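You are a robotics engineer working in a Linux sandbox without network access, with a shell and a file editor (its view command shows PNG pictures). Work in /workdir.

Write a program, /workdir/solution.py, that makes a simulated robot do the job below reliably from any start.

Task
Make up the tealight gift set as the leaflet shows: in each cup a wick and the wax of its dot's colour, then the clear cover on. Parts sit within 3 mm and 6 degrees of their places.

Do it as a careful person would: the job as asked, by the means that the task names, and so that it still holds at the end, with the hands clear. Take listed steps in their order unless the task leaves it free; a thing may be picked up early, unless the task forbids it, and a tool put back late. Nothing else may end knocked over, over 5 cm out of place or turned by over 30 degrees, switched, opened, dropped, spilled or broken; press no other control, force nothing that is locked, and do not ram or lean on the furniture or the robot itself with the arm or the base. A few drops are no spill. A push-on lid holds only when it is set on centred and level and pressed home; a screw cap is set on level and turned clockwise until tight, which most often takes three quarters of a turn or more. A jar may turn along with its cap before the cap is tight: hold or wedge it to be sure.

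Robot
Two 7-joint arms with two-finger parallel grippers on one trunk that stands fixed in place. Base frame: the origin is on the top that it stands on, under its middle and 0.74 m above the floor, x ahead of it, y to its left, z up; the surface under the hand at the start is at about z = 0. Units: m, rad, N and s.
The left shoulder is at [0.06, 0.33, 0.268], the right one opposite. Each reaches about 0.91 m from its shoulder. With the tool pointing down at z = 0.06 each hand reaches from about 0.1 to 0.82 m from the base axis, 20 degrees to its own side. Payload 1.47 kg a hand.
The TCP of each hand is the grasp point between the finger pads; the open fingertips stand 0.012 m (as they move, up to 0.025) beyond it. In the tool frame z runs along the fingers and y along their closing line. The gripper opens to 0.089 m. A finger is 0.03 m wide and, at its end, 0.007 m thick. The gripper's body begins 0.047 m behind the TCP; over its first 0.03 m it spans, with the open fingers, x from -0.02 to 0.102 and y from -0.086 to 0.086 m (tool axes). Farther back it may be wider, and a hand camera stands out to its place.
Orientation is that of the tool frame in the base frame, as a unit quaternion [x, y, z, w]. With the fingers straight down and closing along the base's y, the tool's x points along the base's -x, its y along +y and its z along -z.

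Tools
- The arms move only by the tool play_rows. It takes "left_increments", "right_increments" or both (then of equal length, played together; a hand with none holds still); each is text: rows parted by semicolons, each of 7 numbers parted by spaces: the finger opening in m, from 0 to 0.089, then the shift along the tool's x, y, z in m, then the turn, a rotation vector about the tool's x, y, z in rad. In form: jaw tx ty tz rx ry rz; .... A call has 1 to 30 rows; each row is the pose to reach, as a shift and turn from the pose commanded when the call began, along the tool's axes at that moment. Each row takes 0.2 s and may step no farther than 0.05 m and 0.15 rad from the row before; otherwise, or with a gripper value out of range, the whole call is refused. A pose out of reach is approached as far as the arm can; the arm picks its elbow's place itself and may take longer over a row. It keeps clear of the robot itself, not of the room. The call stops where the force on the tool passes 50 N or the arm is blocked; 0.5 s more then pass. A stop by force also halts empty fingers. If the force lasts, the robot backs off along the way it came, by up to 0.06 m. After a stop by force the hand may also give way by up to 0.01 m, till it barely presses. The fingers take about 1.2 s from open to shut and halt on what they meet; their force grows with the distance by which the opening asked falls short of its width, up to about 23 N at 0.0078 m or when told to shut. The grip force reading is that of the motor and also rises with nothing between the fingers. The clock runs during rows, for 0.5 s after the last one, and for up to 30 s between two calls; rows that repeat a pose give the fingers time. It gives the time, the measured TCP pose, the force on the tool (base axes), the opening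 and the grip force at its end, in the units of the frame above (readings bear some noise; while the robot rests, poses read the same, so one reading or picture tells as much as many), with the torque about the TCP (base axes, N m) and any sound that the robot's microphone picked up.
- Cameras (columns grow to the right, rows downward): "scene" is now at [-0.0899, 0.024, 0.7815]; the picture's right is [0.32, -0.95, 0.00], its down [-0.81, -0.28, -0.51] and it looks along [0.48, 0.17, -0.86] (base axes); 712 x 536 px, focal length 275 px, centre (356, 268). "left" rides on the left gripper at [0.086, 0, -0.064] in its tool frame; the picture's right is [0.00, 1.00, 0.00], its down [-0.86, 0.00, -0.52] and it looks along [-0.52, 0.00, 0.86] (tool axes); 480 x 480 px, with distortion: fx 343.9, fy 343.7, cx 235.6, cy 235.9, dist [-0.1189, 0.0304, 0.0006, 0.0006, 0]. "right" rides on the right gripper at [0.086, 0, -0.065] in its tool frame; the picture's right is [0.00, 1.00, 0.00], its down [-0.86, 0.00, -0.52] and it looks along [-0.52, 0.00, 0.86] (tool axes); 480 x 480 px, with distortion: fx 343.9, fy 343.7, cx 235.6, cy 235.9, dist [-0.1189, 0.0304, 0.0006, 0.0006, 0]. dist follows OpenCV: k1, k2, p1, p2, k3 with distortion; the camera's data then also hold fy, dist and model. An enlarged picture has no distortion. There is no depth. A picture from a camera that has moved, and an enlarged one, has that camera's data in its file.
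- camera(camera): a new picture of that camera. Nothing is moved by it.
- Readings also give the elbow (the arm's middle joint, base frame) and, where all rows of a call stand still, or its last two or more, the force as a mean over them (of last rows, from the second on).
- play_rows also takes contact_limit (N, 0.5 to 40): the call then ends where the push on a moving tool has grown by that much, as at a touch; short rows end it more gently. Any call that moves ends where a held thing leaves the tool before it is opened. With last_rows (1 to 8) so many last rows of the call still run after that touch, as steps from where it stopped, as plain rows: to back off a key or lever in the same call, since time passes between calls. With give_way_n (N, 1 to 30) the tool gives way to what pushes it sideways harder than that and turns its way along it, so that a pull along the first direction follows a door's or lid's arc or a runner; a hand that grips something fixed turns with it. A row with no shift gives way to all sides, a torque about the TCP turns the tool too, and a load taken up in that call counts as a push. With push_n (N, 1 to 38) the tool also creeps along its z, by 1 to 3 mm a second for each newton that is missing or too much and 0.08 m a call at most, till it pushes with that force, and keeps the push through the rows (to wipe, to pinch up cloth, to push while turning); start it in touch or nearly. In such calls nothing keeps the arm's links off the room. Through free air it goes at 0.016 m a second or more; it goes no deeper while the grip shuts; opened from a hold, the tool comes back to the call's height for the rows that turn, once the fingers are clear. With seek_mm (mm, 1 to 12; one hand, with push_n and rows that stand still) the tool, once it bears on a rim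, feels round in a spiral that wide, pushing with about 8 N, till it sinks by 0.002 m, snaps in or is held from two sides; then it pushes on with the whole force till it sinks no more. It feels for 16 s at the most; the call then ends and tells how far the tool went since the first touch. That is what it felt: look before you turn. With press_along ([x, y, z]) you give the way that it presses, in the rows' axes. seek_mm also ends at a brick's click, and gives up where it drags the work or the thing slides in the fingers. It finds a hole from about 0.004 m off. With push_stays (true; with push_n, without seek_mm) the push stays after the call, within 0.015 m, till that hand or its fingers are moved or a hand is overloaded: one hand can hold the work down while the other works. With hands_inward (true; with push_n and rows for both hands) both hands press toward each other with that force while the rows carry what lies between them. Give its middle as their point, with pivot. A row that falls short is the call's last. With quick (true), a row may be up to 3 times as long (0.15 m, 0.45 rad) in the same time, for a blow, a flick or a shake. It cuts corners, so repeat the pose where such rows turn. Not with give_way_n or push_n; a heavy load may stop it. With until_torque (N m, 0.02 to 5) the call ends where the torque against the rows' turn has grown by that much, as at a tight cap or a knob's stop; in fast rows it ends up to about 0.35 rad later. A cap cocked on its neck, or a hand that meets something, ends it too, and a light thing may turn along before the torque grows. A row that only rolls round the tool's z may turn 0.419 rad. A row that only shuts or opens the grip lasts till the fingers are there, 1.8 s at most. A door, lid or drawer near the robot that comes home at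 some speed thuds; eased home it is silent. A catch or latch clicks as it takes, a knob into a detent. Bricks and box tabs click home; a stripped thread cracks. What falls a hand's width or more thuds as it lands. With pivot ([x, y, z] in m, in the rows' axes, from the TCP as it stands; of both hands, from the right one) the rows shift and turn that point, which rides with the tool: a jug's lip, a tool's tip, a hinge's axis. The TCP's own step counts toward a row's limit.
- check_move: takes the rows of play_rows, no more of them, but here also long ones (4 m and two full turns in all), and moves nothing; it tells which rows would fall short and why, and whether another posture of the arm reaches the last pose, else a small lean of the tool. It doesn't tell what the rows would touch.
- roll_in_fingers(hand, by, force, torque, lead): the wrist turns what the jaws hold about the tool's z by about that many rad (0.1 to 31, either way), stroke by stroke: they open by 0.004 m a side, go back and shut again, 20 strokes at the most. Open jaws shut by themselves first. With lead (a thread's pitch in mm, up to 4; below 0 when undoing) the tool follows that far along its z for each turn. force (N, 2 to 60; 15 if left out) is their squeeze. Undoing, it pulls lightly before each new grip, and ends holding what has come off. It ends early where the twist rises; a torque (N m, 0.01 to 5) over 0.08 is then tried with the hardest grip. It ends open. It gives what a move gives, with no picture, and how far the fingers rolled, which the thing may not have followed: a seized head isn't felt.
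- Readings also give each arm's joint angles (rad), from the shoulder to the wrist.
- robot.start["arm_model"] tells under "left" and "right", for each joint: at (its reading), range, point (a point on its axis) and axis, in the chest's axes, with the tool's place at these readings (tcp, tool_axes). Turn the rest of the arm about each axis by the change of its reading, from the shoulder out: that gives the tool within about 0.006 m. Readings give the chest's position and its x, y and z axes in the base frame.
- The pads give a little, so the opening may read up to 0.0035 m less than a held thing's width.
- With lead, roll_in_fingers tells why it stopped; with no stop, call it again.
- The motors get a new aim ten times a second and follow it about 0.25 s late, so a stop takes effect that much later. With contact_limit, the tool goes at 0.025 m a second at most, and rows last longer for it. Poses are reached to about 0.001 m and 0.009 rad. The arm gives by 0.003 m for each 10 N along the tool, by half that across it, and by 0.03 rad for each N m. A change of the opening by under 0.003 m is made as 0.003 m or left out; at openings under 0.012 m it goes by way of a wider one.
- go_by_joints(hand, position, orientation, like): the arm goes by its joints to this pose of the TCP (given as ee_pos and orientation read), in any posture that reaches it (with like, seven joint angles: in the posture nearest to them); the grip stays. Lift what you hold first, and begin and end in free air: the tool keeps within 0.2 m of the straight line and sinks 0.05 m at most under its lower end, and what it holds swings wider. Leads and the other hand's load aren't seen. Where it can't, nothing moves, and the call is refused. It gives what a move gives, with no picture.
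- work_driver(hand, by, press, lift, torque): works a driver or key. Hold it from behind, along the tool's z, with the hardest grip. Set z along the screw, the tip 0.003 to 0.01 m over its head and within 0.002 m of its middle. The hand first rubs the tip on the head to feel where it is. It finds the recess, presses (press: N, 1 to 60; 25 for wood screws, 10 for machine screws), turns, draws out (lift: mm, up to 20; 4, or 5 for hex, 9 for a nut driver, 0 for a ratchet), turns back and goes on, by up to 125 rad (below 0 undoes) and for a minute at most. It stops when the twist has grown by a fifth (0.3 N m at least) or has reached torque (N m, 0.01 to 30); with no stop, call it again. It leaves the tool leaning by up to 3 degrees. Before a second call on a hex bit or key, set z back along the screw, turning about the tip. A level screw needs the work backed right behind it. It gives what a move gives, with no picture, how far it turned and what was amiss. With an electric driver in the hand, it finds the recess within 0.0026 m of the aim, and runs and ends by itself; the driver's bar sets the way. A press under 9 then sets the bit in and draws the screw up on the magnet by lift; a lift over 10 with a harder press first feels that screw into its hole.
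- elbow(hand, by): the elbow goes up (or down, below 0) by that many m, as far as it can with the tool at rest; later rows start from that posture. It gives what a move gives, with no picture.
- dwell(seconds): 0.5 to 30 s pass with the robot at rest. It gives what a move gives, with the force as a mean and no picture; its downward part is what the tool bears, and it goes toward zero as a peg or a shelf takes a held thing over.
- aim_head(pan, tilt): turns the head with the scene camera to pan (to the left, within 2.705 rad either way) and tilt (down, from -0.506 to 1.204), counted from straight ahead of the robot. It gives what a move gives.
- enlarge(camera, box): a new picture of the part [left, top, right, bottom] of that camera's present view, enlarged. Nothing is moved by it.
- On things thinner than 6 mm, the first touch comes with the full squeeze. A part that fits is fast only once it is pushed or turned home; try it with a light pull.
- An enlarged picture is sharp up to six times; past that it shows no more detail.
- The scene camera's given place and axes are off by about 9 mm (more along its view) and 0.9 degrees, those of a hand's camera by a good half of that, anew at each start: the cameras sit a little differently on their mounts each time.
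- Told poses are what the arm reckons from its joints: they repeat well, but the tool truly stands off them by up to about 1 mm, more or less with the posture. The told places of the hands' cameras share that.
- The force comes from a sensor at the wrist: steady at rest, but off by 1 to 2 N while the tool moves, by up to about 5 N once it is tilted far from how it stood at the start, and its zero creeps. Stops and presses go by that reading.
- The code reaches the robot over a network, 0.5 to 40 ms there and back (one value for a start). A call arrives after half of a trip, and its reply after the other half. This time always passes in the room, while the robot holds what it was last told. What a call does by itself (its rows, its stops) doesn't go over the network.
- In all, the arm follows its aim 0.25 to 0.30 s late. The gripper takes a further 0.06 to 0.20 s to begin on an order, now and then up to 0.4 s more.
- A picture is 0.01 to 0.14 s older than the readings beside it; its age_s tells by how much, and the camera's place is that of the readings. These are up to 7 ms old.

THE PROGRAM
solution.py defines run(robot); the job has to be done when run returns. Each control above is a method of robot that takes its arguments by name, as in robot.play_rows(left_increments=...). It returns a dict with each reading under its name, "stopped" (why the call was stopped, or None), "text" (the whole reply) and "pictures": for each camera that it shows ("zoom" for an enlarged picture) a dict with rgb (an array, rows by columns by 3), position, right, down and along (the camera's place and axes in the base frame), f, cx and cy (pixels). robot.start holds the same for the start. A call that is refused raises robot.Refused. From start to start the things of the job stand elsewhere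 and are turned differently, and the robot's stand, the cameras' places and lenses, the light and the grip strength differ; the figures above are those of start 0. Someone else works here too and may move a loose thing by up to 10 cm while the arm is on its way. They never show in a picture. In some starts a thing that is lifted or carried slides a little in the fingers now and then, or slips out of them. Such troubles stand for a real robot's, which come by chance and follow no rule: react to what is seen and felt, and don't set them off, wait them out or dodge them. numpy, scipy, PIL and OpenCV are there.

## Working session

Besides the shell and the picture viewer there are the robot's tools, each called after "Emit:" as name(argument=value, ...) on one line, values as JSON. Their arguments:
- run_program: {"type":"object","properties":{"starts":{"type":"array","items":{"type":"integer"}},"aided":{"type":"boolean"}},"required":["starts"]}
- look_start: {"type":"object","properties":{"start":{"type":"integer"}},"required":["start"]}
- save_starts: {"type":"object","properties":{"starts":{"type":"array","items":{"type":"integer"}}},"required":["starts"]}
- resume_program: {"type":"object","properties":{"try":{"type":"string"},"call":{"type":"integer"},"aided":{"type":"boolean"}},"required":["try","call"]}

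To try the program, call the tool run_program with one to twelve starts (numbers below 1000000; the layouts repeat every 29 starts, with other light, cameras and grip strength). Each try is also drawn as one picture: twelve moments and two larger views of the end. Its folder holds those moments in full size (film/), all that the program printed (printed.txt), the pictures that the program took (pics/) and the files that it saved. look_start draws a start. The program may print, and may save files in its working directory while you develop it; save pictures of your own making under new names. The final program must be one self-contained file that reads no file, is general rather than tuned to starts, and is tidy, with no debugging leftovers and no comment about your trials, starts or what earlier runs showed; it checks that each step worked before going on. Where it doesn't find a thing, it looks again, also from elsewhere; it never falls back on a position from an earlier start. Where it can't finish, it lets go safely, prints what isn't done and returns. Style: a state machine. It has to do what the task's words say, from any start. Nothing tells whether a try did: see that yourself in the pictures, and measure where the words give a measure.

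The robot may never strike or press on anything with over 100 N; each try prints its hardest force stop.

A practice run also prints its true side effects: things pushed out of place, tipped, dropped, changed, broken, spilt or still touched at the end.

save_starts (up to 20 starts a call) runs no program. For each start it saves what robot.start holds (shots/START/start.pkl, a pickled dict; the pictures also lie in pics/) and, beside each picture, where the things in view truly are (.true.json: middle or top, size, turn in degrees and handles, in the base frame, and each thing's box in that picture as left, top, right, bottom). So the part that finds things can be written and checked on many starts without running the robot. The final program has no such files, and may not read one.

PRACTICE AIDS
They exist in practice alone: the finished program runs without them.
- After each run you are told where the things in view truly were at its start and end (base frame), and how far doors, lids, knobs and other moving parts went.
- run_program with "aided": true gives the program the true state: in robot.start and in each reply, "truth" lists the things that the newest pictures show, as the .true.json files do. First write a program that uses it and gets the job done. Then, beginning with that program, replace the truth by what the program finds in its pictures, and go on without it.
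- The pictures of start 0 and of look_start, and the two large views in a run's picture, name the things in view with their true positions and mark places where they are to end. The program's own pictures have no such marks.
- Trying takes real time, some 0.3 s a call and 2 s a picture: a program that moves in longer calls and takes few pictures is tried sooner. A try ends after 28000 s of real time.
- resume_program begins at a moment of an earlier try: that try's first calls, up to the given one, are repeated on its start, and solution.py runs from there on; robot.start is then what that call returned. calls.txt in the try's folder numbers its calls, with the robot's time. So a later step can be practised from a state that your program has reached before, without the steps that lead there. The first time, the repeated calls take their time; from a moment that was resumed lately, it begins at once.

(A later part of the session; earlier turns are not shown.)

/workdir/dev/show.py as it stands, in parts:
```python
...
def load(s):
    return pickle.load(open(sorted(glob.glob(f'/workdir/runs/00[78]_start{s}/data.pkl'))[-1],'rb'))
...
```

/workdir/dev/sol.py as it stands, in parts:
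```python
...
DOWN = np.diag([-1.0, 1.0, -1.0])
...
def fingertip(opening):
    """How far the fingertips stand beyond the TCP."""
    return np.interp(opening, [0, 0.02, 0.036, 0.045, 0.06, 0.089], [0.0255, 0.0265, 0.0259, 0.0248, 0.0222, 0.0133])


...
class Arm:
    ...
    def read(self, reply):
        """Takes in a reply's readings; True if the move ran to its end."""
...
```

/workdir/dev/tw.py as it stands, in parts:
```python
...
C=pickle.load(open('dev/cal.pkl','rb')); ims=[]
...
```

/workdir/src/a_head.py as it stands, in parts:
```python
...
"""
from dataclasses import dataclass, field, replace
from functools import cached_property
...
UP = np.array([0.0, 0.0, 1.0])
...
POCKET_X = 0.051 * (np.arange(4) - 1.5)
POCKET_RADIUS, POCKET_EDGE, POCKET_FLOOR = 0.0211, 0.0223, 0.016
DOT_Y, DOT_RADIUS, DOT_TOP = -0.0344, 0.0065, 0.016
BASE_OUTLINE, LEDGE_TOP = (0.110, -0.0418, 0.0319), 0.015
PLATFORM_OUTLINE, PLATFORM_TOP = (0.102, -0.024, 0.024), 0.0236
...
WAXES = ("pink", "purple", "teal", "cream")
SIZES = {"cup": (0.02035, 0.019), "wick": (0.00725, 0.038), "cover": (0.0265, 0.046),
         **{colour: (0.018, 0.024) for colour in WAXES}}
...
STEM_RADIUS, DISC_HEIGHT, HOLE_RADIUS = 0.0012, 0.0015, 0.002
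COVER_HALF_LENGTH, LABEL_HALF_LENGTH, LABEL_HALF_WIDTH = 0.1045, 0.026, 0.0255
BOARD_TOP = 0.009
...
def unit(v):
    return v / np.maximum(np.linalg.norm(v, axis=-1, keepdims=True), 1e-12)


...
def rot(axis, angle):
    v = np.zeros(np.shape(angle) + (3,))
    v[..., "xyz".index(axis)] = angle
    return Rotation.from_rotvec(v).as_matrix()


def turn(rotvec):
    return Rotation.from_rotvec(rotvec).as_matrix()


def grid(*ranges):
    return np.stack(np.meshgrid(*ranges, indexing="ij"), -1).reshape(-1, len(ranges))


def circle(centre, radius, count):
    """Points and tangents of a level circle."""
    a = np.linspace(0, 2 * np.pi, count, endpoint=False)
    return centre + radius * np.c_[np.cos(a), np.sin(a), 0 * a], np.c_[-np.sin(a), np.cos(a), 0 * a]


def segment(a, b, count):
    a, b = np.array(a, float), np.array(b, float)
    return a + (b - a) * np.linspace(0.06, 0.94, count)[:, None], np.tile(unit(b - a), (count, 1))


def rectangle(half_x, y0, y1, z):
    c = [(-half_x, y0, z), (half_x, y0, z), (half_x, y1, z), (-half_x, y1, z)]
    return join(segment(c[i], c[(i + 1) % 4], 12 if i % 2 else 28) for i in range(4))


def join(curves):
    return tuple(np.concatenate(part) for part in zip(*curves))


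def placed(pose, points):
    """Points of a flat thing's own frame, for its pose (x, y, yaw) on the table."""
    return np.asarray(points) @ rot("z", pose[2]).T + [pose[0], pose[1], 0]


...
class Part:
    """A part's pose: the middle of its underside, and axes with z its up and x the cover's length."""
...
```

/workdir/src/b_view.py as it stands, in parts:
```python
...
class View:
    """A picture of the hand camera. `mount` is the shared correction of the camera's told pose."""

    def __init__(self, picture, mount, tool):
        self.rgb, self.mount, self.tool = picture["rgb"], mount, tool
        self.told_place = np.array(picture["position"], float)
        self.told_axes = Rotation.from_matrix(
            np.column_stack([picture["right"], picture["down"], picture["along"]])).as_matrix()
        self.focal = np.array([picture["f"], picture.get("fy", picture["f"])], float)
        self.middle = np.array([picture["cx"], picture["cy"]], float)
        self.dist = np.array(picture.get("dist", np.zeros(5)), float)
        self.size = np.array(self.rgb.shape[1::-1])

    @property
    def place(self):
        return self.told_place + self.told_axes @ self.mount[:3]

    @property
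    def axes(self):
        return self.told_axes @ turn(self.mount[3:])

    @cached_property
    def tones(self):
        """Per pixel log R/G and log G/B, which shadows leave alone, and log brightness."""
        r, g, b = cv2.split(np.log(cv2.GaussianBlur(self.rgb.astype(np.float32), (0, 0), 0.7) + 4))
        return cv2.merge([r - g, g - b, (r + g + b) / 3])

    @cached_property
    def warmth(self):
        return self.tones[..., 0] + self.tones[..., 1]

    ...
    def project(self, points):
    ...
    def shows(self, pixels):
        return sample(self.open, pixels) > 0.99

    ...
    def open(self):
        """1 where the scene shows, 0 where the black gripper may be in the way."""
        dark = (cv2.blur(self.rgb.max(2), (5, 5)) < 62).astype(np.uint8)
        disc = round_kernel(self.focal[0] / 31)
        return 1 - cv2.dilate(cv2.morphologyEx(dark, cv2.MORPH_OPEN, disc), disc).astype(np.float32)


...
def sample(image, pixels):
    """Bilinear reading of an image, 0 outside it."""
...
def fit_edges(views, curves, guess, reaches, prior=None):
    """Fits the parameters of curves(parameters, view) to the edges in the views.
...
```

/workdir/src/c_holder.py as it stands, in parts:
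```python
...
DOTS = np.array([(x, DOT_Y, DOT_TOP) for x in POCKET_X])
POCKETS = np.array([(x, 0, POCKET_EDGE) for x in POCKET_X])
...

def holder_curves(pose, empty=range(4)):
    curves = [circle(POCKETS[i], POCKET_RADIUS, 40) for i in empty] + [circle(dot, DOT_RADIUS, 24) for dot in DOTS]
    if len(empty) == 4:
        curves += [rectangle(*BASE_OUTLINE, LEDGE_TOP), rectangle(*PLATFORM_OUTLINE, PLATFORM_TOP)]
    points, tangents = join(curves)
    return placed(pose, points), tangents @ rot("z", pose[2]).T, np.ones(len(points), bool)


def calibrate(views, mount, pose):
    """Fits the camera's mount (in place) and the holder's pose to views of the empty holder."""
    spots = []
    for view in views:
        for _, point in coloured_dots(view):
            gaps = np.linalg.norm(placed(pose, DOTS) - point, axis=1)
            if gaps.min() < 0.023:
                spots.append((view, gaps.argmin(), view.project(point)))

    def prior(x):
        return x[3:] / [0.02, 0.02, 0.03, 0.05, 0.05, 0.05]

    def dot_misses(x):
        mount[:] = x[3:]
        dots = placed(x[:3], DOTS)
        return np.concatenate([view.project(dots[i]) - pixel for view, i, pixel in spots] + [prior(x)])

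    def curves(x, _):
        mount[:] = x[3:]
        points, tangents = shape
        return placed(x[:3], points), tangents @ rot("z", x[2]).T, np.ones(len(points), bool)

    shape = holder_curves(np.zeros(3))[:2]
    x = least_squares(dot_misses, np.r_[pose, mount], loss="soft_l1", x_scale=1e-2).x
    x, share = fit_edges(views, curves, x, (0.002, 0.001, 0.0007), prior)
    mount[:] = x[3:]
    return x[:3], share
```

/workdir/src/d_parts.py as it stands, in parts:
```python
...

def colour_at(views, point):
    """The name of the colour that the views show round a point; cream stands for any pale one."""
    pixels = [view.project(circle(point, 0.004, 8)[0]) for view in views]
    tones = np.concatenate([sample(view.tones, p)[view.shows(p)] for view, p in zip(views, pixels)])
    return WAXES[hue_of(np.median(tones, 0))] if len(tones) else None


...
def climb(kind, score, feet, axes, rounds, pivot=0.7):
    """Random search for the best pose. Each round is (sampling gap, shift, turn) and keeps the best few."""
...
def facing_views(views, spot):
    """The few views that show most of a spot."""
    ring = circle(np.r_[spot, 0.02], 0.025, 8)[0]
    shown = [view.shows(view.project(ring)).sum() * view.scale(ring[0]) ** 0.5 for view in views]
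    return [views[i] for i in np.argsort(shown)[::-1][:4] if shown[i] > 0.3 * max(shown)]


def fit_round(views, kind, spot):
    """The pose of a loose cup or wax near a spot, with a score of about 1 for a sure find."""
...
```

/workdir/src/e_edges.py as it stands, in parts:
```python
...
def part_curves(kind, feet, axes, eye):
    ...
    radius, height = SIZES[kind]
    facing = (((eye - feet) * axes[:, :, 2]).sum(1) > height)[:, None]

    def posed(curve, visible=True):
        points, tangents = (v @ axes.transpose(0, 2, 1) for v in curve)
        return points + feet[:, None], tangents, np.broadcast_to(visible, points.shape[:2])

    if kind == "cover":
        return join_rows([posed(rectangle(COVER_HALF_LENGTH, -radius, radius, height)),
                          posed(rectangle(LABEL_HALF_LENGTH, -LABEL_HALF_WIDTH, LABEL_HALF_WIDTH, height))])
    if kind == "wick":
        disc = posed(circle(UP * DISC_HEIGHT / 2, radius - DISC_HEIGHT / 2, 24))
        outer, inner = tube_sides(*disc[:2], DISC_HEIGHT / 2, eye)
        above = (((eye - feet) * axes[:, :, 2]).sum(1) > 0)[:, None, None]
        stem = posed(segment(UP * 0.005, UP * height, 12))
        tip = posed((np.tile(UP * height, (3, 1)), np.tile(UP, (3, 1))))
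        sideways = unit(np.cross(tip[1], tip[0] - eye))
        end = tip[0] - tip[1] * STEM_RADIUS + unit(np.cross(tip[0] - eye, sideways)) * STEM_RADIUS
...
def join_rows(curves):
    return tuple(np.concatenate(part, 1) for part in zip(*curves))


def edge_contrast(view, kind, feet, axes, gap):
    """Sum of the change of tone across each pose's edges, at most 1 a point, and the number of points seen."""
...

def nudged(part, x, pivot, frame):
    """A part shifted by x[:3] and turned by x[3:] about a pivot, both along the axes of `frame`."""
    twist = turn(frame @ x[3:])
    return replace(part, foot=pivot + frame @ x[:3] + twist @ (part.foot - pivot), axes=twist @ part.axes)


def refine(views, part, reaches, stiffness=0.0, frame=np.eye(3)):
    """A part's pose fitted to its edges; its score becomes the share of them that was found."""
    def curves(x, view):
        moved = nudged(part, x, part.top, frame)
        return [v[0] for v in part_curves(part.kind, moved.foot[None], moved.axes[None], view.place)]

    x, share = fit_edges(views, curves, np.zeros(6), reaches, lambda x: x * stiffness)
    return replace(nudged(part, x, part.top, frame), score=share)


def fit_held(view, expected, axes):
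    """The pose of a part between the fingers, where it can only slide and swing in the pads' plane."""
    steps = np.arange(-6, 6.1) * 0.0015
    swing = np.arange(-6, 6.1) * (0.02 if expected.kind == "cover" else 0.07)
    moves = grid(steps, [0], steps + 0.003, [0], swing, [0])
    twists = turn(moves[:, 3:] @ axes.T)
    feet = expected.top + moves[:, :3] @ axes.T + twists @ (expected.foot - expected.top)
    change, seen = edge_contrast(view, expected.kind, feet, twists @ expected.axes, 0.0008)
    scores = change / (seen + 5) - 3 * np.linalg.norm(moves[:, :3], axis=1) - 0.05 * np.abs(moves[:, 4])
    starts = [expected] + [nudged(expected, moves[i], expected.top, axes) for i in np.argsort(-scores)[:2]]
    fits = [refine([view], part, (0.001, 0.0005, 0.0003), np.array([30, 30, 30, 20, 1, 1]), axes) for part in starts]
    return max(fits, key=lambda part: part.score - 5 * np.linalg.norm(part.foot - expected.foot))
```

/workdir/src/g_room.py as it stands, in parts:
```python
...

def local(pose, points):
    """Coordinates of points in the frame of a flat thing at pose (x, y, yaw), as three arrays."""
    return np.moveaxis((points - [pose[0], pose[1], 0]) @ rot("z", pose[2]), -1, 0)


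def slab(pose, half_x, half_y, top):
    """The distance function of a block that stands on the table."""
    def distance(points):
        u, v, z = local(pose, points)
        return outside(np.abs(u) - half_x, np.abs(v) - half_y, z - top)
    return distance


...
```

View /workdir/dev/m.png

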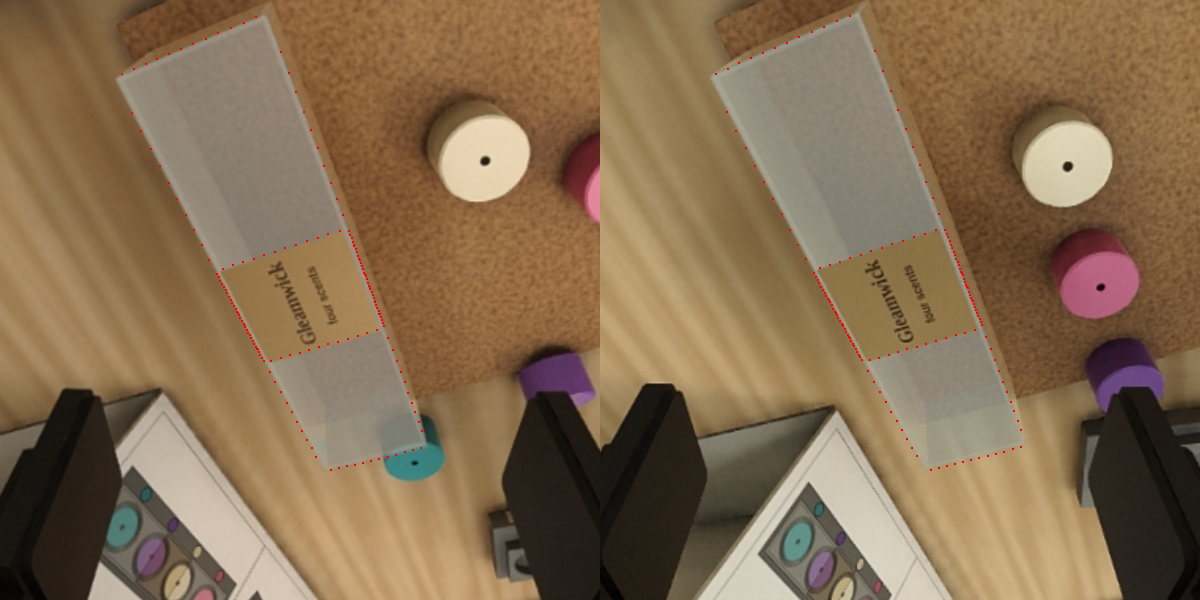

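```bash
cd /workdir && python3 - <<'E'
p='/workdir/src/a_head.py'; s=open(p).read()
s=s.replace("COVER_HALF_LENGTH, LABEL_HALF_LENGTH, LABEL_HALF_WIDTH = 0.1045, 0.026, 0.0255","COVER_HALF_LENGTH, LABEL_HALF_LENGTH = 0.1045, 0.025").replace('"cover": (0.0265, 0.046)','"cover": (0.0268, 0.046)')
s=s.replace('''def placed(pose, points):
    """Points of a flat thing's own frame, for its pose (x, y, yaw) on the table."""
    return np.asarray(points) @ rot("z", pose[2]).T + [pose[0], pose[1], 0]
''','''def frame_of(pose):
    """Origin and axes of a flat thing at the pose (x, y, yaw), or (x, y, yaw, z)."""
    cos, sin = np.cos(pose[2]), np.sin(pose[2])
    return np.array([pose[0], pose[1], sum(pose[3:])]), np.array([[cos, -sin, 0], [sin, cos, 0], [0, 0, 1]])


def placed(pose, points):
    origin, axes = frame_of(pose)
    return np.asarray(points) @ axes.T + origin


def local(pose, points):
    origin, axes = frame_of(pose)
    return (points - origin) @ axes
''')
s=s.replace("from dataclasses import","from copy import copy\nfrom dataclasses import")
open(p,'w').write(s)

p='/workdir/src/g_room.py'; s=open(p).read()
i=s.index("def local("); j=s.index("def slab(")
s=s[:i]+s[j:]
s=s.replace("u, v, z = local(pose, points)","u, v, z = np.moveaxis(local(pose, points), -1, 0)")
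open(p,'w').write(s)

p='/workdir/src/b_view.py'; s=open(p).read()
s=s.replace('''    def __init__(self, picture, mount, tool):
        self.rgb, self.mount, self.tool = picture["rgb"], mount, tool''','''    def __init__(self, picture, mount, tool=None):
        self.rgb, self.mount = picture["rgb"], mount''')
s=s.replace('''    @cached_property
    def tones(self):''','''    def within(self, place, axes):
        """The same view, with its camera given in the frame (place, axes)."""
        view = copy(self)
        view.told_place, view.told_axes = (self.told_place - place) @ axes, axes.T @ self.told_axes
        return view

    def without(self, points):
        """The same view, with the hull of these points counted as hidden."""
        view = copy(self)
        hull = cv2.convexHull(self.project(points).astype(np.int32))
        view.open = cv2.fillConvexPoly(self.open.copy(), hull, 0)
        return view

    def whole(self):
        """The same view, with nothing counted as hidden."""
        view = copy(self)
        view.open = np.ones_like(self.open)
        return view

    @cached_property
    def tones(self):''')
open(p,'w').write(s)

p='/workdir/src/c_holder.py'; s=open(p).read()
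s=s.replace('''def holder_curves(pose, empty=range(4)):
    curves = [circle(POCKETS[i], POCKET_RADIUS, 40) for i in empty] + [circle(dot, DOT_RADIUS, 24) for dot in DOTS]
    if len(empty) == 4:
        curves += [rectangle(*BASE_OUTLINE, LEDGE_TOP), rectangle(*PLATFORM_OUTLINE, PLATFORM_TOP)]
    points, tangents = join(curves)
    return placed(pose, points), tangents @ rot("z", pose[2]).T, np.ones(len(points), bool)
''','''def holder_curves(empty):
    """Points and tangents of the holder's edges in its own frame, given its empty pockets."""
    return join([circle(POCKETS[i], POCKET_RADIUS, 40) for i in empty] + [circle(dot, DOT_RADIUS, 24) for dot in DOTS]
                + [rectangle(*BASE_OUTLINE, LEDGE_TOP), rectangle(*PLATFORM_OUTLINE, PLATFORM_TOP)])


def track_holder(view, pose, empty):
    """The holder's pose (x, y, yaw, z) in one view, near a known one, and the share of its edges that was found."""
    points, tangents = holder_curves(empty)
    for i in set(range(4)) - set(empty):
        view = view.without(placed(pose, np.vstack([circle([POCKET_X[i], 0, z], 0.022, 12)[0] for z in (0.023, 0.04)])))
    if view.shows(view.project(placed(pose, DOTS))).sum() < 2:
        return pose, 0.0

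    def curves(x, _):
        return placed(x, points), tangents @ rot("z", x[2]).T, np.ones(len(points), bool)

    return fit_edges([view], curves, pose, (0.0025, 0.0012, 0.0006, 0.0004), lambda x: x[3:] * 300)
''')
s=s.replace("shape = holder_curves(np.zeros(3))[:2]","shape = holder_curves(range(4))")
open(p,'w').write(s)

p='/workdir/src/e_edges.py'; s=open(p).read()
s=s.replace('''        return join_rows([posed(rectangle(COVER_HALF_LENGTH, -radius, radius, height)),
                          posed(rectangle(LABEL_HALF_LENGTH, -LABEL_HALF_WIDTH, LABEL_HALF_WIDTH, height))])''','''        label = [segment((x, -radius, height), (x, radius, height), 16) for x in (-LABEL_HALF_LENGTH, LABEL_HALF_LENGTH)]
        return posed(join([rectangle(COVER_HALF_LENGTH, -radius, radius, height), *label]))''')
i=s.index("def fit_held")
s=s[:i]+'''def edge_likeness(views, kind, feet, axes, gap):
    change, seen = np.sum([edge_contrast(view, kind, feet, axes, gap) for view in views], 0)
    return change / (seen + 8)


def refit(views, guess, shift, twist):
    """A part's pose by its edges alone, within about `shift` and `twist` of a guess."""
    def score(feet, axes, gap):
        strayed = np.linalg.norm(feet - guess.foot, axis=1) / shift + np.linalg.norm(axes[:, :, 2] - guess.up, axis=1) / twist
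        return edge_likeness(views, guess.kind, feet, axes, gap) - 0.02 * strayed

    rounds = [(max(shift * k / 2, 0.0005), shift * k, twist * k) for k in (1, 0.6, 0.35, 0.2, 0.1)]
    found = climb(guess.kind, score, np.tile(guess.foot, (12, 1)), np.tile(guess.axes, (12, 1, 1)), rounds)
    fits = [refine(views, part, (0.0007, 0.0004, 0.0003), np.array([30, 30, 100, 2, 2, 2])) for part in (guess, found)]
    return max(fits, key=lambda part: score(part.foot[None], part.axes[None], 0.0004)[0])


def level_shift(view, part, reach):
    """The level shift that best lays a part on its edges in one view, and how much like it the view then looks."""
    best = np.zeros(3)
    for step, gap in ((reach / 5, 0.001), (reach / 15, 0.0005), (reach / 50, 0.0004)):
        shifts = best + grid(*[np.arange(-5, 6) * step] * 2, [0])
        scores = edge_likeness([view], part.kind, part.foot + shifts, np.tile(part.axes, (len(shifts), 1, 1)), gap)
        best = shifts[(scores - 8 * np.linalg.norm(shifts, axis=1)).argmax()]
    return best, scores.max()


def fit_held(view, expected):
    """The pose of a part between the fingers, in the tool frame: it can only slide and swing in the pads' plane."""
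    def scores(feet, axes, gap):
        strayed = np.linalg.norm((feet - expected.foot) * [2, 2, 1], axis=1) + 0.02 * np.linalg.norm(axes[:, :, 2] - expected.up, axis=1)
        return edge_likeness([view], expected.kind, feet, axes, gap) - 0.1 * np.sqrt(strayed / 0.01)

    steps = np.arange(-6, 6.1) * 0.0015
    swing = np.arange(-6, 6.1) * (0.02 if expected.kind == "cover" else 0.07)
    moves = grid(steps, [0], steps + 0.003, [0], swing, [0])
    twists = turn(moves[:, 3:])
    rough = scores(expected.top + moves[:, :3] + twists @ (expected.foot - expected.top), twists @ expected.axes, 0.0008)
    stiffness = np.array([200, 1000, 100, 20, 5, 20] if expected.kind == "wick" else [30, 30, 30, 20, 1, 1])

    def best_of(starts):
        fits = [refine([view], part, (0.0008, 0.0004, 0.0003), stiffness) for part in starts]
        return max(fits, key=lambda part: scores(part.foot[None], part.axes[None], 0.0003)[0] + part.score / 2)

    part = best_of([expected] + [nudged(expected, moves[i], expected.top) for i in np.argsort(-rough)[:2]])
    ray = unit(part.top - view.place)
    return best_of(replace(part, foot=part.foot + ray * step) for step in (0, -0.003, 0.003))


def finger_offset(view, opening):
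    """How far the half-open fingers stand off their told place, from a view given in the tool frame."""
    tip, points, outward = fingertip(opening), [], []
    for side, (y, z, way) in product((-1, 1), (((0.003, 0.006), (0.0019, 0.0019), (0, 1)), ((0.0062, 0.0062), (0.006, 0.017), (1, 0)),
                                               ((0.0118, 0.0118), (0.025, 0.036), (1, 0)))):
        points.append(segment(*((0.015, side * (opening / 2 + y[i]), tip - z[i]) for i in (0, 1)), 8)[0])
        outward.append(np.tile([0, side * way[0], way[1]], (8, 1)))
    points, outward, best = np.concatenate(points), np.concatenate(outward), np.zeros(3)
    for step in (0.001, 0.0004, 0.00015):
        offsets = best + grid(*[np.arange(-4, 5) * step] * 3)
        inner, outer = (sample(view.light, view.project(points + offsets[:, None] + k * (step + 0.0002) * outward)) for k in (-1, 1))
        best = offsets[(np.tanh(outer - inner).mean(1) - 3e3 * (offsets ** 2).sum(1)).argmax()]
    return best
'''
s=s.replace('''def nudged(part, x, pivot, frame):
    """A part shifted by x[:3] and turned by x[3:] about a pivot, both along the axes of `frame`."""
    twist = turn(frame @ x[3:])
    return replace(part, foot=pivot + frame @ x[:3] + twist @ (part.foot - pivot), axes=twist @ part.axes)''','''def nudged(part, x, pivot):
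    """A part shifted by x[:3] and turned by x[3:] about a pivot."""
    twist = turn(x[3:])
    return replace(part, foot=pivot + x[:3] + twist @ (part.foot - pivot), axes=twist @ part.axes)''')
s=s.replace("stiffness=0.0, frame=np.eye(3)):","stiffness):").replace("part.top, frame)","part.top)")
open(p,'w').write(s)

p='/workdir/src/d_parts.py'; s=open(p).read()
s=s.replace('''def colour_at(''','''def blotchiness(views, part):
    """How uneven the light is over a part's top: low for a wax, high for the mirror inside a cup."""
    rings = np.array([circle(UP * SIZES[part.kind][1], r, 24)[0] for r in np.arange(0.005, 0.0151, 0.002)])
    steps = []
    for view in views:
        pixels = view.project(rings @ part.axes.T + part.foot)
        if view.shows(pixels).all() and unit(view.place - part.top) @ part.up > 0.4:
            steps.append(np.abs(np.diff(sample(view.light, pixels), 2, axis=0)).mean())
    return np.median(steps) if steps else np.nan


def colour_at(''')
open(p,'w').write(s)
E
python3 dev/build.py; cat > /tmp/t.py <<'E'
import sys; sys.path.insert(0,'dev')
from dbg import *
from tw import C
np.set_printoptions(precision=2)
R=[]
for s in C:
    D=show.load(s); mount,h=C[s]
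    o=[finger_offset(View(d['pic'],mount).within(d['p'],d['R']),d['w'])*1000 for d in D['data'] if d['tag'] in('half','closed')]; R.append(o)
    V=[View(d['pic'],mount,None) for d in D['data'] if d['tag'] in('survey',)]
    b={'cup':[],'cream':[]}
    for x in [x for x in D['things'] if 'metal cup' in x['name'] or 'blank' in x['name']]:
        c=np.array(x['centre']); kind='cup' if 'cup' in x['name'] else colour_at(V,c+[0,0,0.01])
        if kind in b:
            p=fit_round(V,kind,c[:2]); b[kind].append(blotchiness(facing_views(V,c[:2]),p))
            if kind=='cream': p=fit_round(V,'cup',c[:2]); b[kind].append(blotchiness(facing_views(V,c[:2]),p))
    print(s,*o,*(np.array(v)*100 for v in b.values()))
print(np.median(R,0))
for run in ['009_start8','009_start20']:
    DD=pickle.load(open(f'runs/{run}/data.pkl','rb')); D=DD['data']; n={}
    for d in D:
        k=d['tag'].split()[0]
        if d['tag'].endswith(('high',)) and d['w']>0.001 and abs(d['w']-0.0367)>3e-4:
            kind={'wax':'cream'}.get(k,k); v=View(d['pic'],DD['mount']).within(d['p'],d['R']).whole()
            i=n[d['tag']]=n.get(d['tag'],-1)+1
            depth={'cup':0.008,'wick':0.012,'wax':[0.005,0.009,0.009,0.012][i%4],'cover':0.02}[k]
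            top=UP*(fingertip(d['w'])-depth)+([-0.001,0,0] if '8' in run[4:] else [0.001,0.0012,0])
            e=Part(kind,top+UP*SIZES[kind][1],DOWN); t=time.time()
            p=fit_held(v,e)
            print(run[-2:],d['tag'],'top',(p.top-e.top)*1000,'rot',np.degrees(Rotation.from_matrix(p.axes@e.axes.T).as_rotvec()),round(p.score,2),round(time.time()-t,1))
E
python3 /tmp/t.py
```

```text
1 [-0.2  1.  -1.8] [ 0.35  1.8  -2.4 ] [13.24  8.76 12.73  9.06] [0.36 0.29]
9 [ 1.25 -0.45 -0.25] [ 1.95  0.5  -1.35] [ 9.68 14.    9.63 14.29] [0.28 0.23]
10 [ 1.    1.   -0.45] [-0.55  1.05  1.2 ] [14.29 14.06 10.4  10.66] [0.44 1.46]
11 [ 0.6   1.15 -0.2 ] [ 1.8   0.05 -1.8 ] [17.64  8.21 10.54 14.12] [0.94 0.47]
13 [ 0.5 -0.7  0.3] [-1.6 -0.6  2.6] [ 9.66 10.9  12.6  12.45] [0.69 1.41]
15 [-0.2 -1.8 -0.2] [ 0.85 -0.75 -1.5 ] [11.37  7.36 14.34 11.45] [0.64 0.58]
21 [-0.8  -0.6   0.35] [ 0.65 -2.   -1.65] [15.67 14.06 13.08 10.66] [0.57 3.69]
22 [-1.2  -1.   -1.35] [-1.15 -1.95 -1.35] [ 7.19 14.57 13.72 10.42] [0.84 2.06]
24 [-2.25 -0.15 -1.15] [-1.5  -1.15 -2.25] [11.27  8.07 14.67 10.42] [0.33 0.3 ]
25 [-0.8  0.4 -1.8] [-0.5  1.3 -2.2] [ 9.68 11.46  8.49  9.4 ] [0.63 0.7 ]
27 [-1.2 -1.4 -0.8] [ 1.8  -1.3  -4.75] [12.74 11.27 11.81 14.45] [0.87 0.93]
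28 [1.2 1.3 0.1] [ 2.   2.2 -1. ] [9.88 8.01 9.63 5.89] [0.31 7.94]
[[-0.2  -0.3  -0.35]
 [ 0.5  -0.28 -1.57]]
t8 cup high top [-0.92 -0.21 -0.68] rot [-0.17  0.57 -0.22] 0.8 0.6
t8 cup high top [-1.87 -0.08  1.04] rot [-0.27  1.2  -0.83] 0.85 0.5
t8 cup high top [-1.92 -0.34  2.05] rot [ 0.81  1.18 -0.56] 0.83 0.5
t8 cup high top [ 0.54 -0.04 -1.68] rot [-0.08  0.32 -0.05] 0.93 0.5
t8 wick high top [ 4.92 -0.17 -4.93] rot [ 0.18 -2.36  0.  ] 0.8 0.6
t8 wax high top [ 0.29 -0.02 -0.66] rot [-0.1   0.52  0.04] 0.98 0.5
t8 wax high top [-0.92  0.04  0.09] rot [-0.1   0.44 -0.06] 1.0 0.5
t8 wax high top [-0.7   0.04 -0.65] rot [ 0.16  0.2  -0.09] 1.0 0.5
t8 wax high top [ 0.2   0.07 -1.25] rot [-0.28  0.19 -0.  ] 0.97 0.6
t8 cover high top [-2.06 -0.05  0.66] rot [ 0.19  0.04 -0.43] 0.98 0.5
20 cup high top [-0.25 -0.14 -0.42] rot [-0.48 -0.33  0.03] 0.86 0.6
20 cup high top [ 0.5  -0.05 -0.16] rot [ 0.26 -0.51  0.06] 0.92 0.5
20 cup high top [-0.15  0.08 -0.09] rot [ 0.19 -0.1  -0.04] 0.87 0.4
20 wick high top [ 5.26 -0.28 -3.64] rot [-0.64 -2.47 -0.  ] 0.88 0.5
20 wick high top [ 5.76 -0.26 -4.04] rot [-0.79 -3.2   0.03] 0.86 0.5
20 wax high top [ 0.38 -0.01 -0.19] rot [-0.39 -0.44  0.01] 0.99 0.6
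20 wax high top [-0.25  0.04 -0.45] rot [-0.07 -0.45  0.  ] 0.98 0.5
20 wax high top [-0.44  0.16 -0.47] rot [ 0.12 -0.43 -0.02] 0.98 0.5
20 wax high top [ 0.44  0.02 -0.7 ] rot [-0.24 -0.66  0.01] 0.93 0.6
20 cover high top [-0.24 -0.44  3.61] rot [-0.18 -0.65  0.07] 0.98 0.4
```

```bash
cd /workdir; ls; wc -l src/*; cat src/a_head.py src/b_view.py
```

```text
dev
pics
runs
shots
solution.py
src
start0
  146 src/a_head.py
  183 src/b_view.py
  107 src/c_holder.py
  185 src/d_parts.py
  134 src/e_edges.py
   79 src/f_wicks.py
  193 src/g_room.py
  127 src/k_arm.py
 1154 total
"""Makes up the tealight gift set: four cups, four wicks, four waxes, then the clear cover.

The left hand does the work and finds everything with its own camera, whose mount is
calibrated on the holder. Lengths are in metres, in the base frame unless noted.
"""
from copy import copy
from dataclasses import dataclass, field, replace
from functools import cached_property
from itertools import combinations, product

import cv2
import numpy as np
from scipy import ndimage
from scipy.optimize import least_squares
from scipy.spatial.transform import Rotation

UP = np.array([0.0, 0.0, 1.0])

# Holder, in its own frame: x along the row of pockets, the dots on the -y side.
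POCKET_X = 0.051 * (np.arange(4) - 1.5)
POCKET_RADIUS, POCKET_EDGE, POCKET_FLOOR = 0.0211, 0.0223, 0.016
DOT_Y, DOT_RADIUS, DOT_TOP = -0.0344, 0.0065, 0.016
BASE_OUTLINE, LEDGE_TOP = (0.110, -0.0418, 0.0319), 0.015
PLATFORM_OUTLINE, PLATFORM_TOP = (0.102, -0.024, 0.024), 0.0236

# Parts: half width and height. A wax goes by the name of its colour.
WAXES = ("pink", "purple", "teal", "cream")
SIZES = {"cup": (0.02035, 0.019), "wick": (0.00725, 0.038), "cover": (0.0268, 0.046),
         **{colour: (0.018, 0.024) for colour in WAXES}}
CUP_MOUTH, CUP_FLOOR, CHAMFER = 0.0193, 0.003, 0.001
STEM_RADIUS, DISC_HEIGHT, HOLE_RADIUS = 0.0012, 0.0015, 0.002
COVER_HALF_LENGTH, LABEL_HALF_LENGTH = 0.1045, 0.025
BOARD_TOP = 0.009

WORK_AREA = np.array([[0.05, -0.36], [0.64, 0.80]])


# ---------------------------------------------------------------- geometry

def unit(v):
    return v / np.maximum(np.linalg.norm(v, axis=-1, keepdims=True), 1e-12)


def wrap(angle):
    return (angle + np.pi) % (2 * np.pi) - np.pi


def rot(axis, angle):
    v = np.zeros(np.shape(angle) + (3,))
    v[..., "xyz".index(axis)] = angle
    return Rotation.from_rotvec(v).as_matrix()


def turn(rotvec):
    return Rotation.from_rotvec(rotvec).as_matrix()


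def grid(*ranges):
    return np.stack(np.meshgrid(*ranges, indexing="ij"), -1).reshape(-1, len(ranges))


def circle(centre, radius, count):
    """Points and tangents of a level circle."""
    a = np.linspace(0, 2 * np.pi, count, endpoint=False)
    return centre + radius * np.c_[np.cos(a), np.sin(a), 0 * a], np.c_[-np.sin(a), np.cos(a), 0 * a]


def segment(a, b, count):
    a, b = np.array(a, float), np.array(b, float)
    return a + (b - a) * np.linspace(0.06, 0.94, count)[:, None], np.tile(unit(b - a), (count, 1))


def rectangle(half_x, y0, y1, z):
    c = [(-half_x, y0, z), (half_x, y0, z), (half_x, y1, z), (-half_x, y1, z)]
    return join(segment(c[i], c[(i + 1) % 4], 12 if i % 2 else 28) for i in range(4))


def join(curves):
    return tuple(np.concatenate(part) for part in zip(*curves))


def frame_of(pose):
    """Origin and axes of a flat thing at the pose (x, y, yaw), or (x, y, yaw, z)."""
    cos, sin = np.cos(pose[2]), np.sin(pose[2])
    return np.array([pose[0], pose[1], sum(pose[3:])]), np.array([[cos, -sin, 0], [sin, cos, 0], [0, 0, 1]])


def placed(pose, points):
    origin, axes = frame_of(pose)
    return np.asarray(points) @ axes.T + origin


def local(pose, points):
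    origin, axes = frame_of(pose)
    return (points - origin) @ axes


def upright_along(axis):
    """The least turn that takes UP to each axis."""
    tilt = np.arccos(np.clip(axis[..., 2:], -1, 1))
    return turn(unit(np.cross(UP, axis) + [1e-9, 0, 0]) * tilt)


def tilted(tilts, count):
    """Axes of a part at each tilt, toward `count` directions."""
    tilt, way = grid(tilts, np.linspace(0, 2 * np.pi, count, endpoint=False)).T
    return upright_along(np.c_[np.sin(tilt) * np.cos(way), np.sin(tilt) * np.sin(way), np.cos(tilt)])


@dataclass(eq=False)
class Part:
    """A part's pose: the middle of its underside, and axes with z its up and x the cover's length."""
    kind: str
    foot: np.ndarray
    axes: np.ndarray = field(default_factory=lambda: np.eye(3))
    score: float = 0.0

    @property
    def up(self):
        return self.axes[:, 2]

    @property
    def tilt(self):
        return np.arccos(np.clip(self.up[2], -1, 1))

    @property
    def top(self):
        return self.foot + self.up * SIZES[self.kind][1]

    @property
    def middle(self):
        return (self.foot + self.top) / 2

    def out_of(self, place, axes):
        """The same part, taken from the frame (place, axes) into the frame that this is given in."""
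        return replace(self, foot=place + axes @ self.foot, axes=axes @ self.axes)

    def into(self, place, axes):
        return replace(self, foot=(self.foot - place) @ axes, axes=axes.T @ self.axes)


def foot_height(kind, rise):
    """Height of the foot over a part's lowest point; `rise` is the upward share of its axis."""
    radius, height = SIZES[kind]
    lean = np.sqrt(np.maximum(1 - rise ** 2, 0))
    return np.maximum(radius * lean, (STEM_RADIUS if kind == "wick" else radius) * lean - height * rise)


# ---------------------------------------------------------------- pictures

PALENESS = np.float32([-6, -6, 3])


class View:
    """A picture of the hand camera. `mount` is the shared correction of the camera's told pose."""

    def __init__(self, picture, mount, tool=None):
        self.rgb, self.mount = picture["rgb"], mount
        self.told_place = np.array(picture["position"], float)
        self.told_axes = Rotation.from_matrix(
            np.column_stack([picture["right"], picture["down"], picture["along"]])).as_matrix()
        self.focal = np.array([picture["f"], picture.get("fy", picture["f"])], float)
        self.middle = np.array([picture["cx"], picture["cy"]], float)
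        self.dist = np.array(picture.get("dist", np.zeros(5)), float)
        self.size = np.array(self.rgb.shape[1::-1])

    @property
    def place(self):
        return self.told_place + self.told_axes @ self.mount[:3]

    @property
    def axes(self):
        return self.told_axes @ turn(self.mount[3:])

    def within(self, place, axes):
        """The same view, with its camera given in the frame (place, axes)."""
        view = copy(self)
        view.told_place, view.told_axes = (self.told_place - place) @ axes, axes.T @ self.told_axes
        return view

    def without(self, points):
        """The same view, with the hull of these points counted as hidden."""
        view = copy(self)
        hull = cv2.convexHull(self.project(points).astype(np.int32))
        view.open = cv2.fillConvexPoly(self.open.copy(), hull, 0)
        return view

    def whole(self):
        """The same view, with nothing counted as hidden."""
        view = copy(self)
        view.open = np.ones_like(self.open)
        return view

    @cached_property
    def tones(self):
        """Per pixel log R/G and log G/B, which shadows leave alone, and log brightness."""
        r, g, b = cv2.split(np.log(cv2.GaussianBlur(self.rgb.astype(np.float32), (0, 0), 0.7) + 4))
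        return cv2.merge([r - g, g - b, (r + g + b) / 3])

    @cached_property
    def warmth(self):
        return self.tones[..., 0] + self.tones[..., 1]

    @cached_property
    def tint(self):
        """About 0 for wood, cork, grey and cream; high for pink and purple, low for teal."""
        return self.tones[..., 0] - 0.6 * self.tones[..., 1]

    @cached_property
    def light(self):
        return self.tones[..., 2].copy()

    @cached_property
    def paleness(self):
        return self.tones @ PALENESS

    @cached_property
    def hues(self):
        return hue_of(self.tones)

    def project(self, points):
        q = (points - self.place) @ self.axes
        xy = np.clip(q[..., :2] / np.maximum(q[..., 2:], 1e-3), -1.3, 1.3)
        if self.dist.any():
            k1, k2, p1, p2, k3 = self.dist
            x, y = xy[..., 0], xy[..., 1]
            r = x * x + y * y
            gain = 1 + r * (k1 + r * (k2 + r * k3))
            xy = np.stack([x * gain + 2 * p1 * x * y + p2 * (r + 2 * x * x),
                           y * gain + 2 * p2 * x * y + p1 * (r + 2 * y * y)], -1)
        return xy * self.focal + self.middle

    def on_level(self, pixels, z):
        """Where the pixels' rays meet the level z."""
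        matrix = np.array([[self.focal[0], 0, self.middle[0]], [0, self.focal[1], self.middle[1]], [0, 0, 1]])
        xy = cv2.undistortPoints(np.array(pixels, float).reshape(-1, 1, 2), matrix, self.dist).reshape(-1, 2)
        rays = np.c_[xy, np.ones(len(xy))] @ self.axes.T
        return self.place + rays * (z - self.place[2]) / np.minimum(rays[:, 2:], -1e-3)

    def scale(self, point):
        """Pixels per metre at a point."""
        return self.focal[0] / max((point - self.place) @ self.axes[:, 2], 0.02)

    @cached_property
    def table_scale(self):
        return self.scale(self.on_level(self.size / 2, 0.015)[0])

    def shows(self, pixels):
        return sample(self.open, pixels) > 0.99

    @cached_property
    def open(self):
        """1 where the scene shows, 0 where the black gripper may be in the way."""
        dark = (cv2.blur(self.rgb.max(2), (5, 5)) < 62).astype(np.uint8)
        disc = round_kernel(self.focal[0] / 31)
        return 1 - cv2.dilate(cv2.morphologyEx(dark, cv2.MORPH_OPEN, disc), disc).astype(np.float32)


def round_kernel(size):
    return cv2.getStructuringElement(cv2.MORPH_ELLIPSE, (int(size) | 1, int(size) | 1))


def hue_of(tones):
    """Index into WAXES of the strong colour that each tone shows, or -1."""
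    u, v = tones[..., 0], tones[..., 1]
    return np.select([u < -0.2, (v < -0.07) & (u > 0.1) & (u + v > 0.03), (v < -0.1) & (u > 0.08)],
                     [2, 0, 1], -1).astype(np.int8)


def sample(image, pixels):
    """Bilinear reading of an image, 0 outside it."""
    flat = np.asarray(pixels, np.float32).reshape(-1, 2)
    width = 1024
    padded = np.zeros((len(flat) // width + 1, width, 2), np.float32)
    padded.reshape(-1, 2)[:len(flat)] = flat
    values = cv2.remap(image, padded, None, cv2.INTER_LINEAR).reshape((-1,) + image.shape[2:])
    return values[:len(flat)].reshape(np.shape(pixels)[:-1] + image.shape[2:])


EDGE_GAIN = np.array([2.0, 2.0, 1.0])


def normals(view, points, tangents):
    """A curve's pixels, and its normals there: outward for a loop that runs anticlockwise as seen."""
    pixels = view.project(points)
    along = unit(view.project(points + 1e-4 * tangents) - pixels)
    return pixels, along[..., ::-1] * [-1, 1]


def nearest_edges(view, points, tangents, reach):
    """The strongest edge within `reach` (m) across a curve: its pixels, normals and which are sound."""
    pixels, across = normals(view, points, tangents)
    span = max(reach * view.scale(points.mean(0)), 1.75) + 1
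    steps = np.arange(-span, span + 0.01, 0.25)
    probes = pixels[:, None] + across[:, None] * steps[:, None]
    slope = ndimage.gaussian_filter1d(sample(view.tones, probes), 2.5, axis=1, order=1, mode="nearest")
    strength = 4 * np.linalg.norm(slope * EDGE_GAIN, axis=2)
    peak = strength[:, 3:-3].argmax(1) + 3
    before, at, after = (strength[np.arange(len(peak)), peak + k] for k in (-1, 0, 1))
    offset = steps[peak] + 0.125 * np.clip((before - after) / (before - 2 * at + after - 1e-9), -1, 1)
    sound = (at > 0.015) & (at >= before) & (at >= after) & view.shows(probes[:, [0, -1]]).all(1)
    return pixels + across * offset[:, None], across, sound


def fit_edges(views, curves, guess, reaches, prior=None):
    """Fits the parameters of curves(parameters, view) to the edges in the views.

    Returns them with the share of the visible curve that lies on an edge.
    """
    x = np.array(guess, float)
    share = 0.0
    for reach in reaches:
        found = []
        for view in views:
            points, tangents, visible = curves(x, view)
            pixels, across, sound = nearest_edges(view, points, tangents, reach)
            seen = visible & view.shows(view.project(points))
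            found.append((pixels, across, sound & seen, seen, view.scale(points.mean(0))))

        def misses(y):
            return np.concatenate([((view.project(curves(y, view)[0]) - pixels) * across).sum(1)[used] / scale
                                   for view, (pixels, across, used, _, scale) in zip(views, found)]) * 1000

        def residuals(y):
            return np.r_[misses(y), (y - x) * 3, prior(y) if prior else []]

        x = least_squares(residuals, x, loss="cauchy", f_scale=max(0.15, 250 * reach), x_scale=1e-3, max_nfev=6).x
        share = (np.abs(misses(x)) < 0.35).sum() / max(sum(f[3].sum() for f in found), 1)
    return x, share
```

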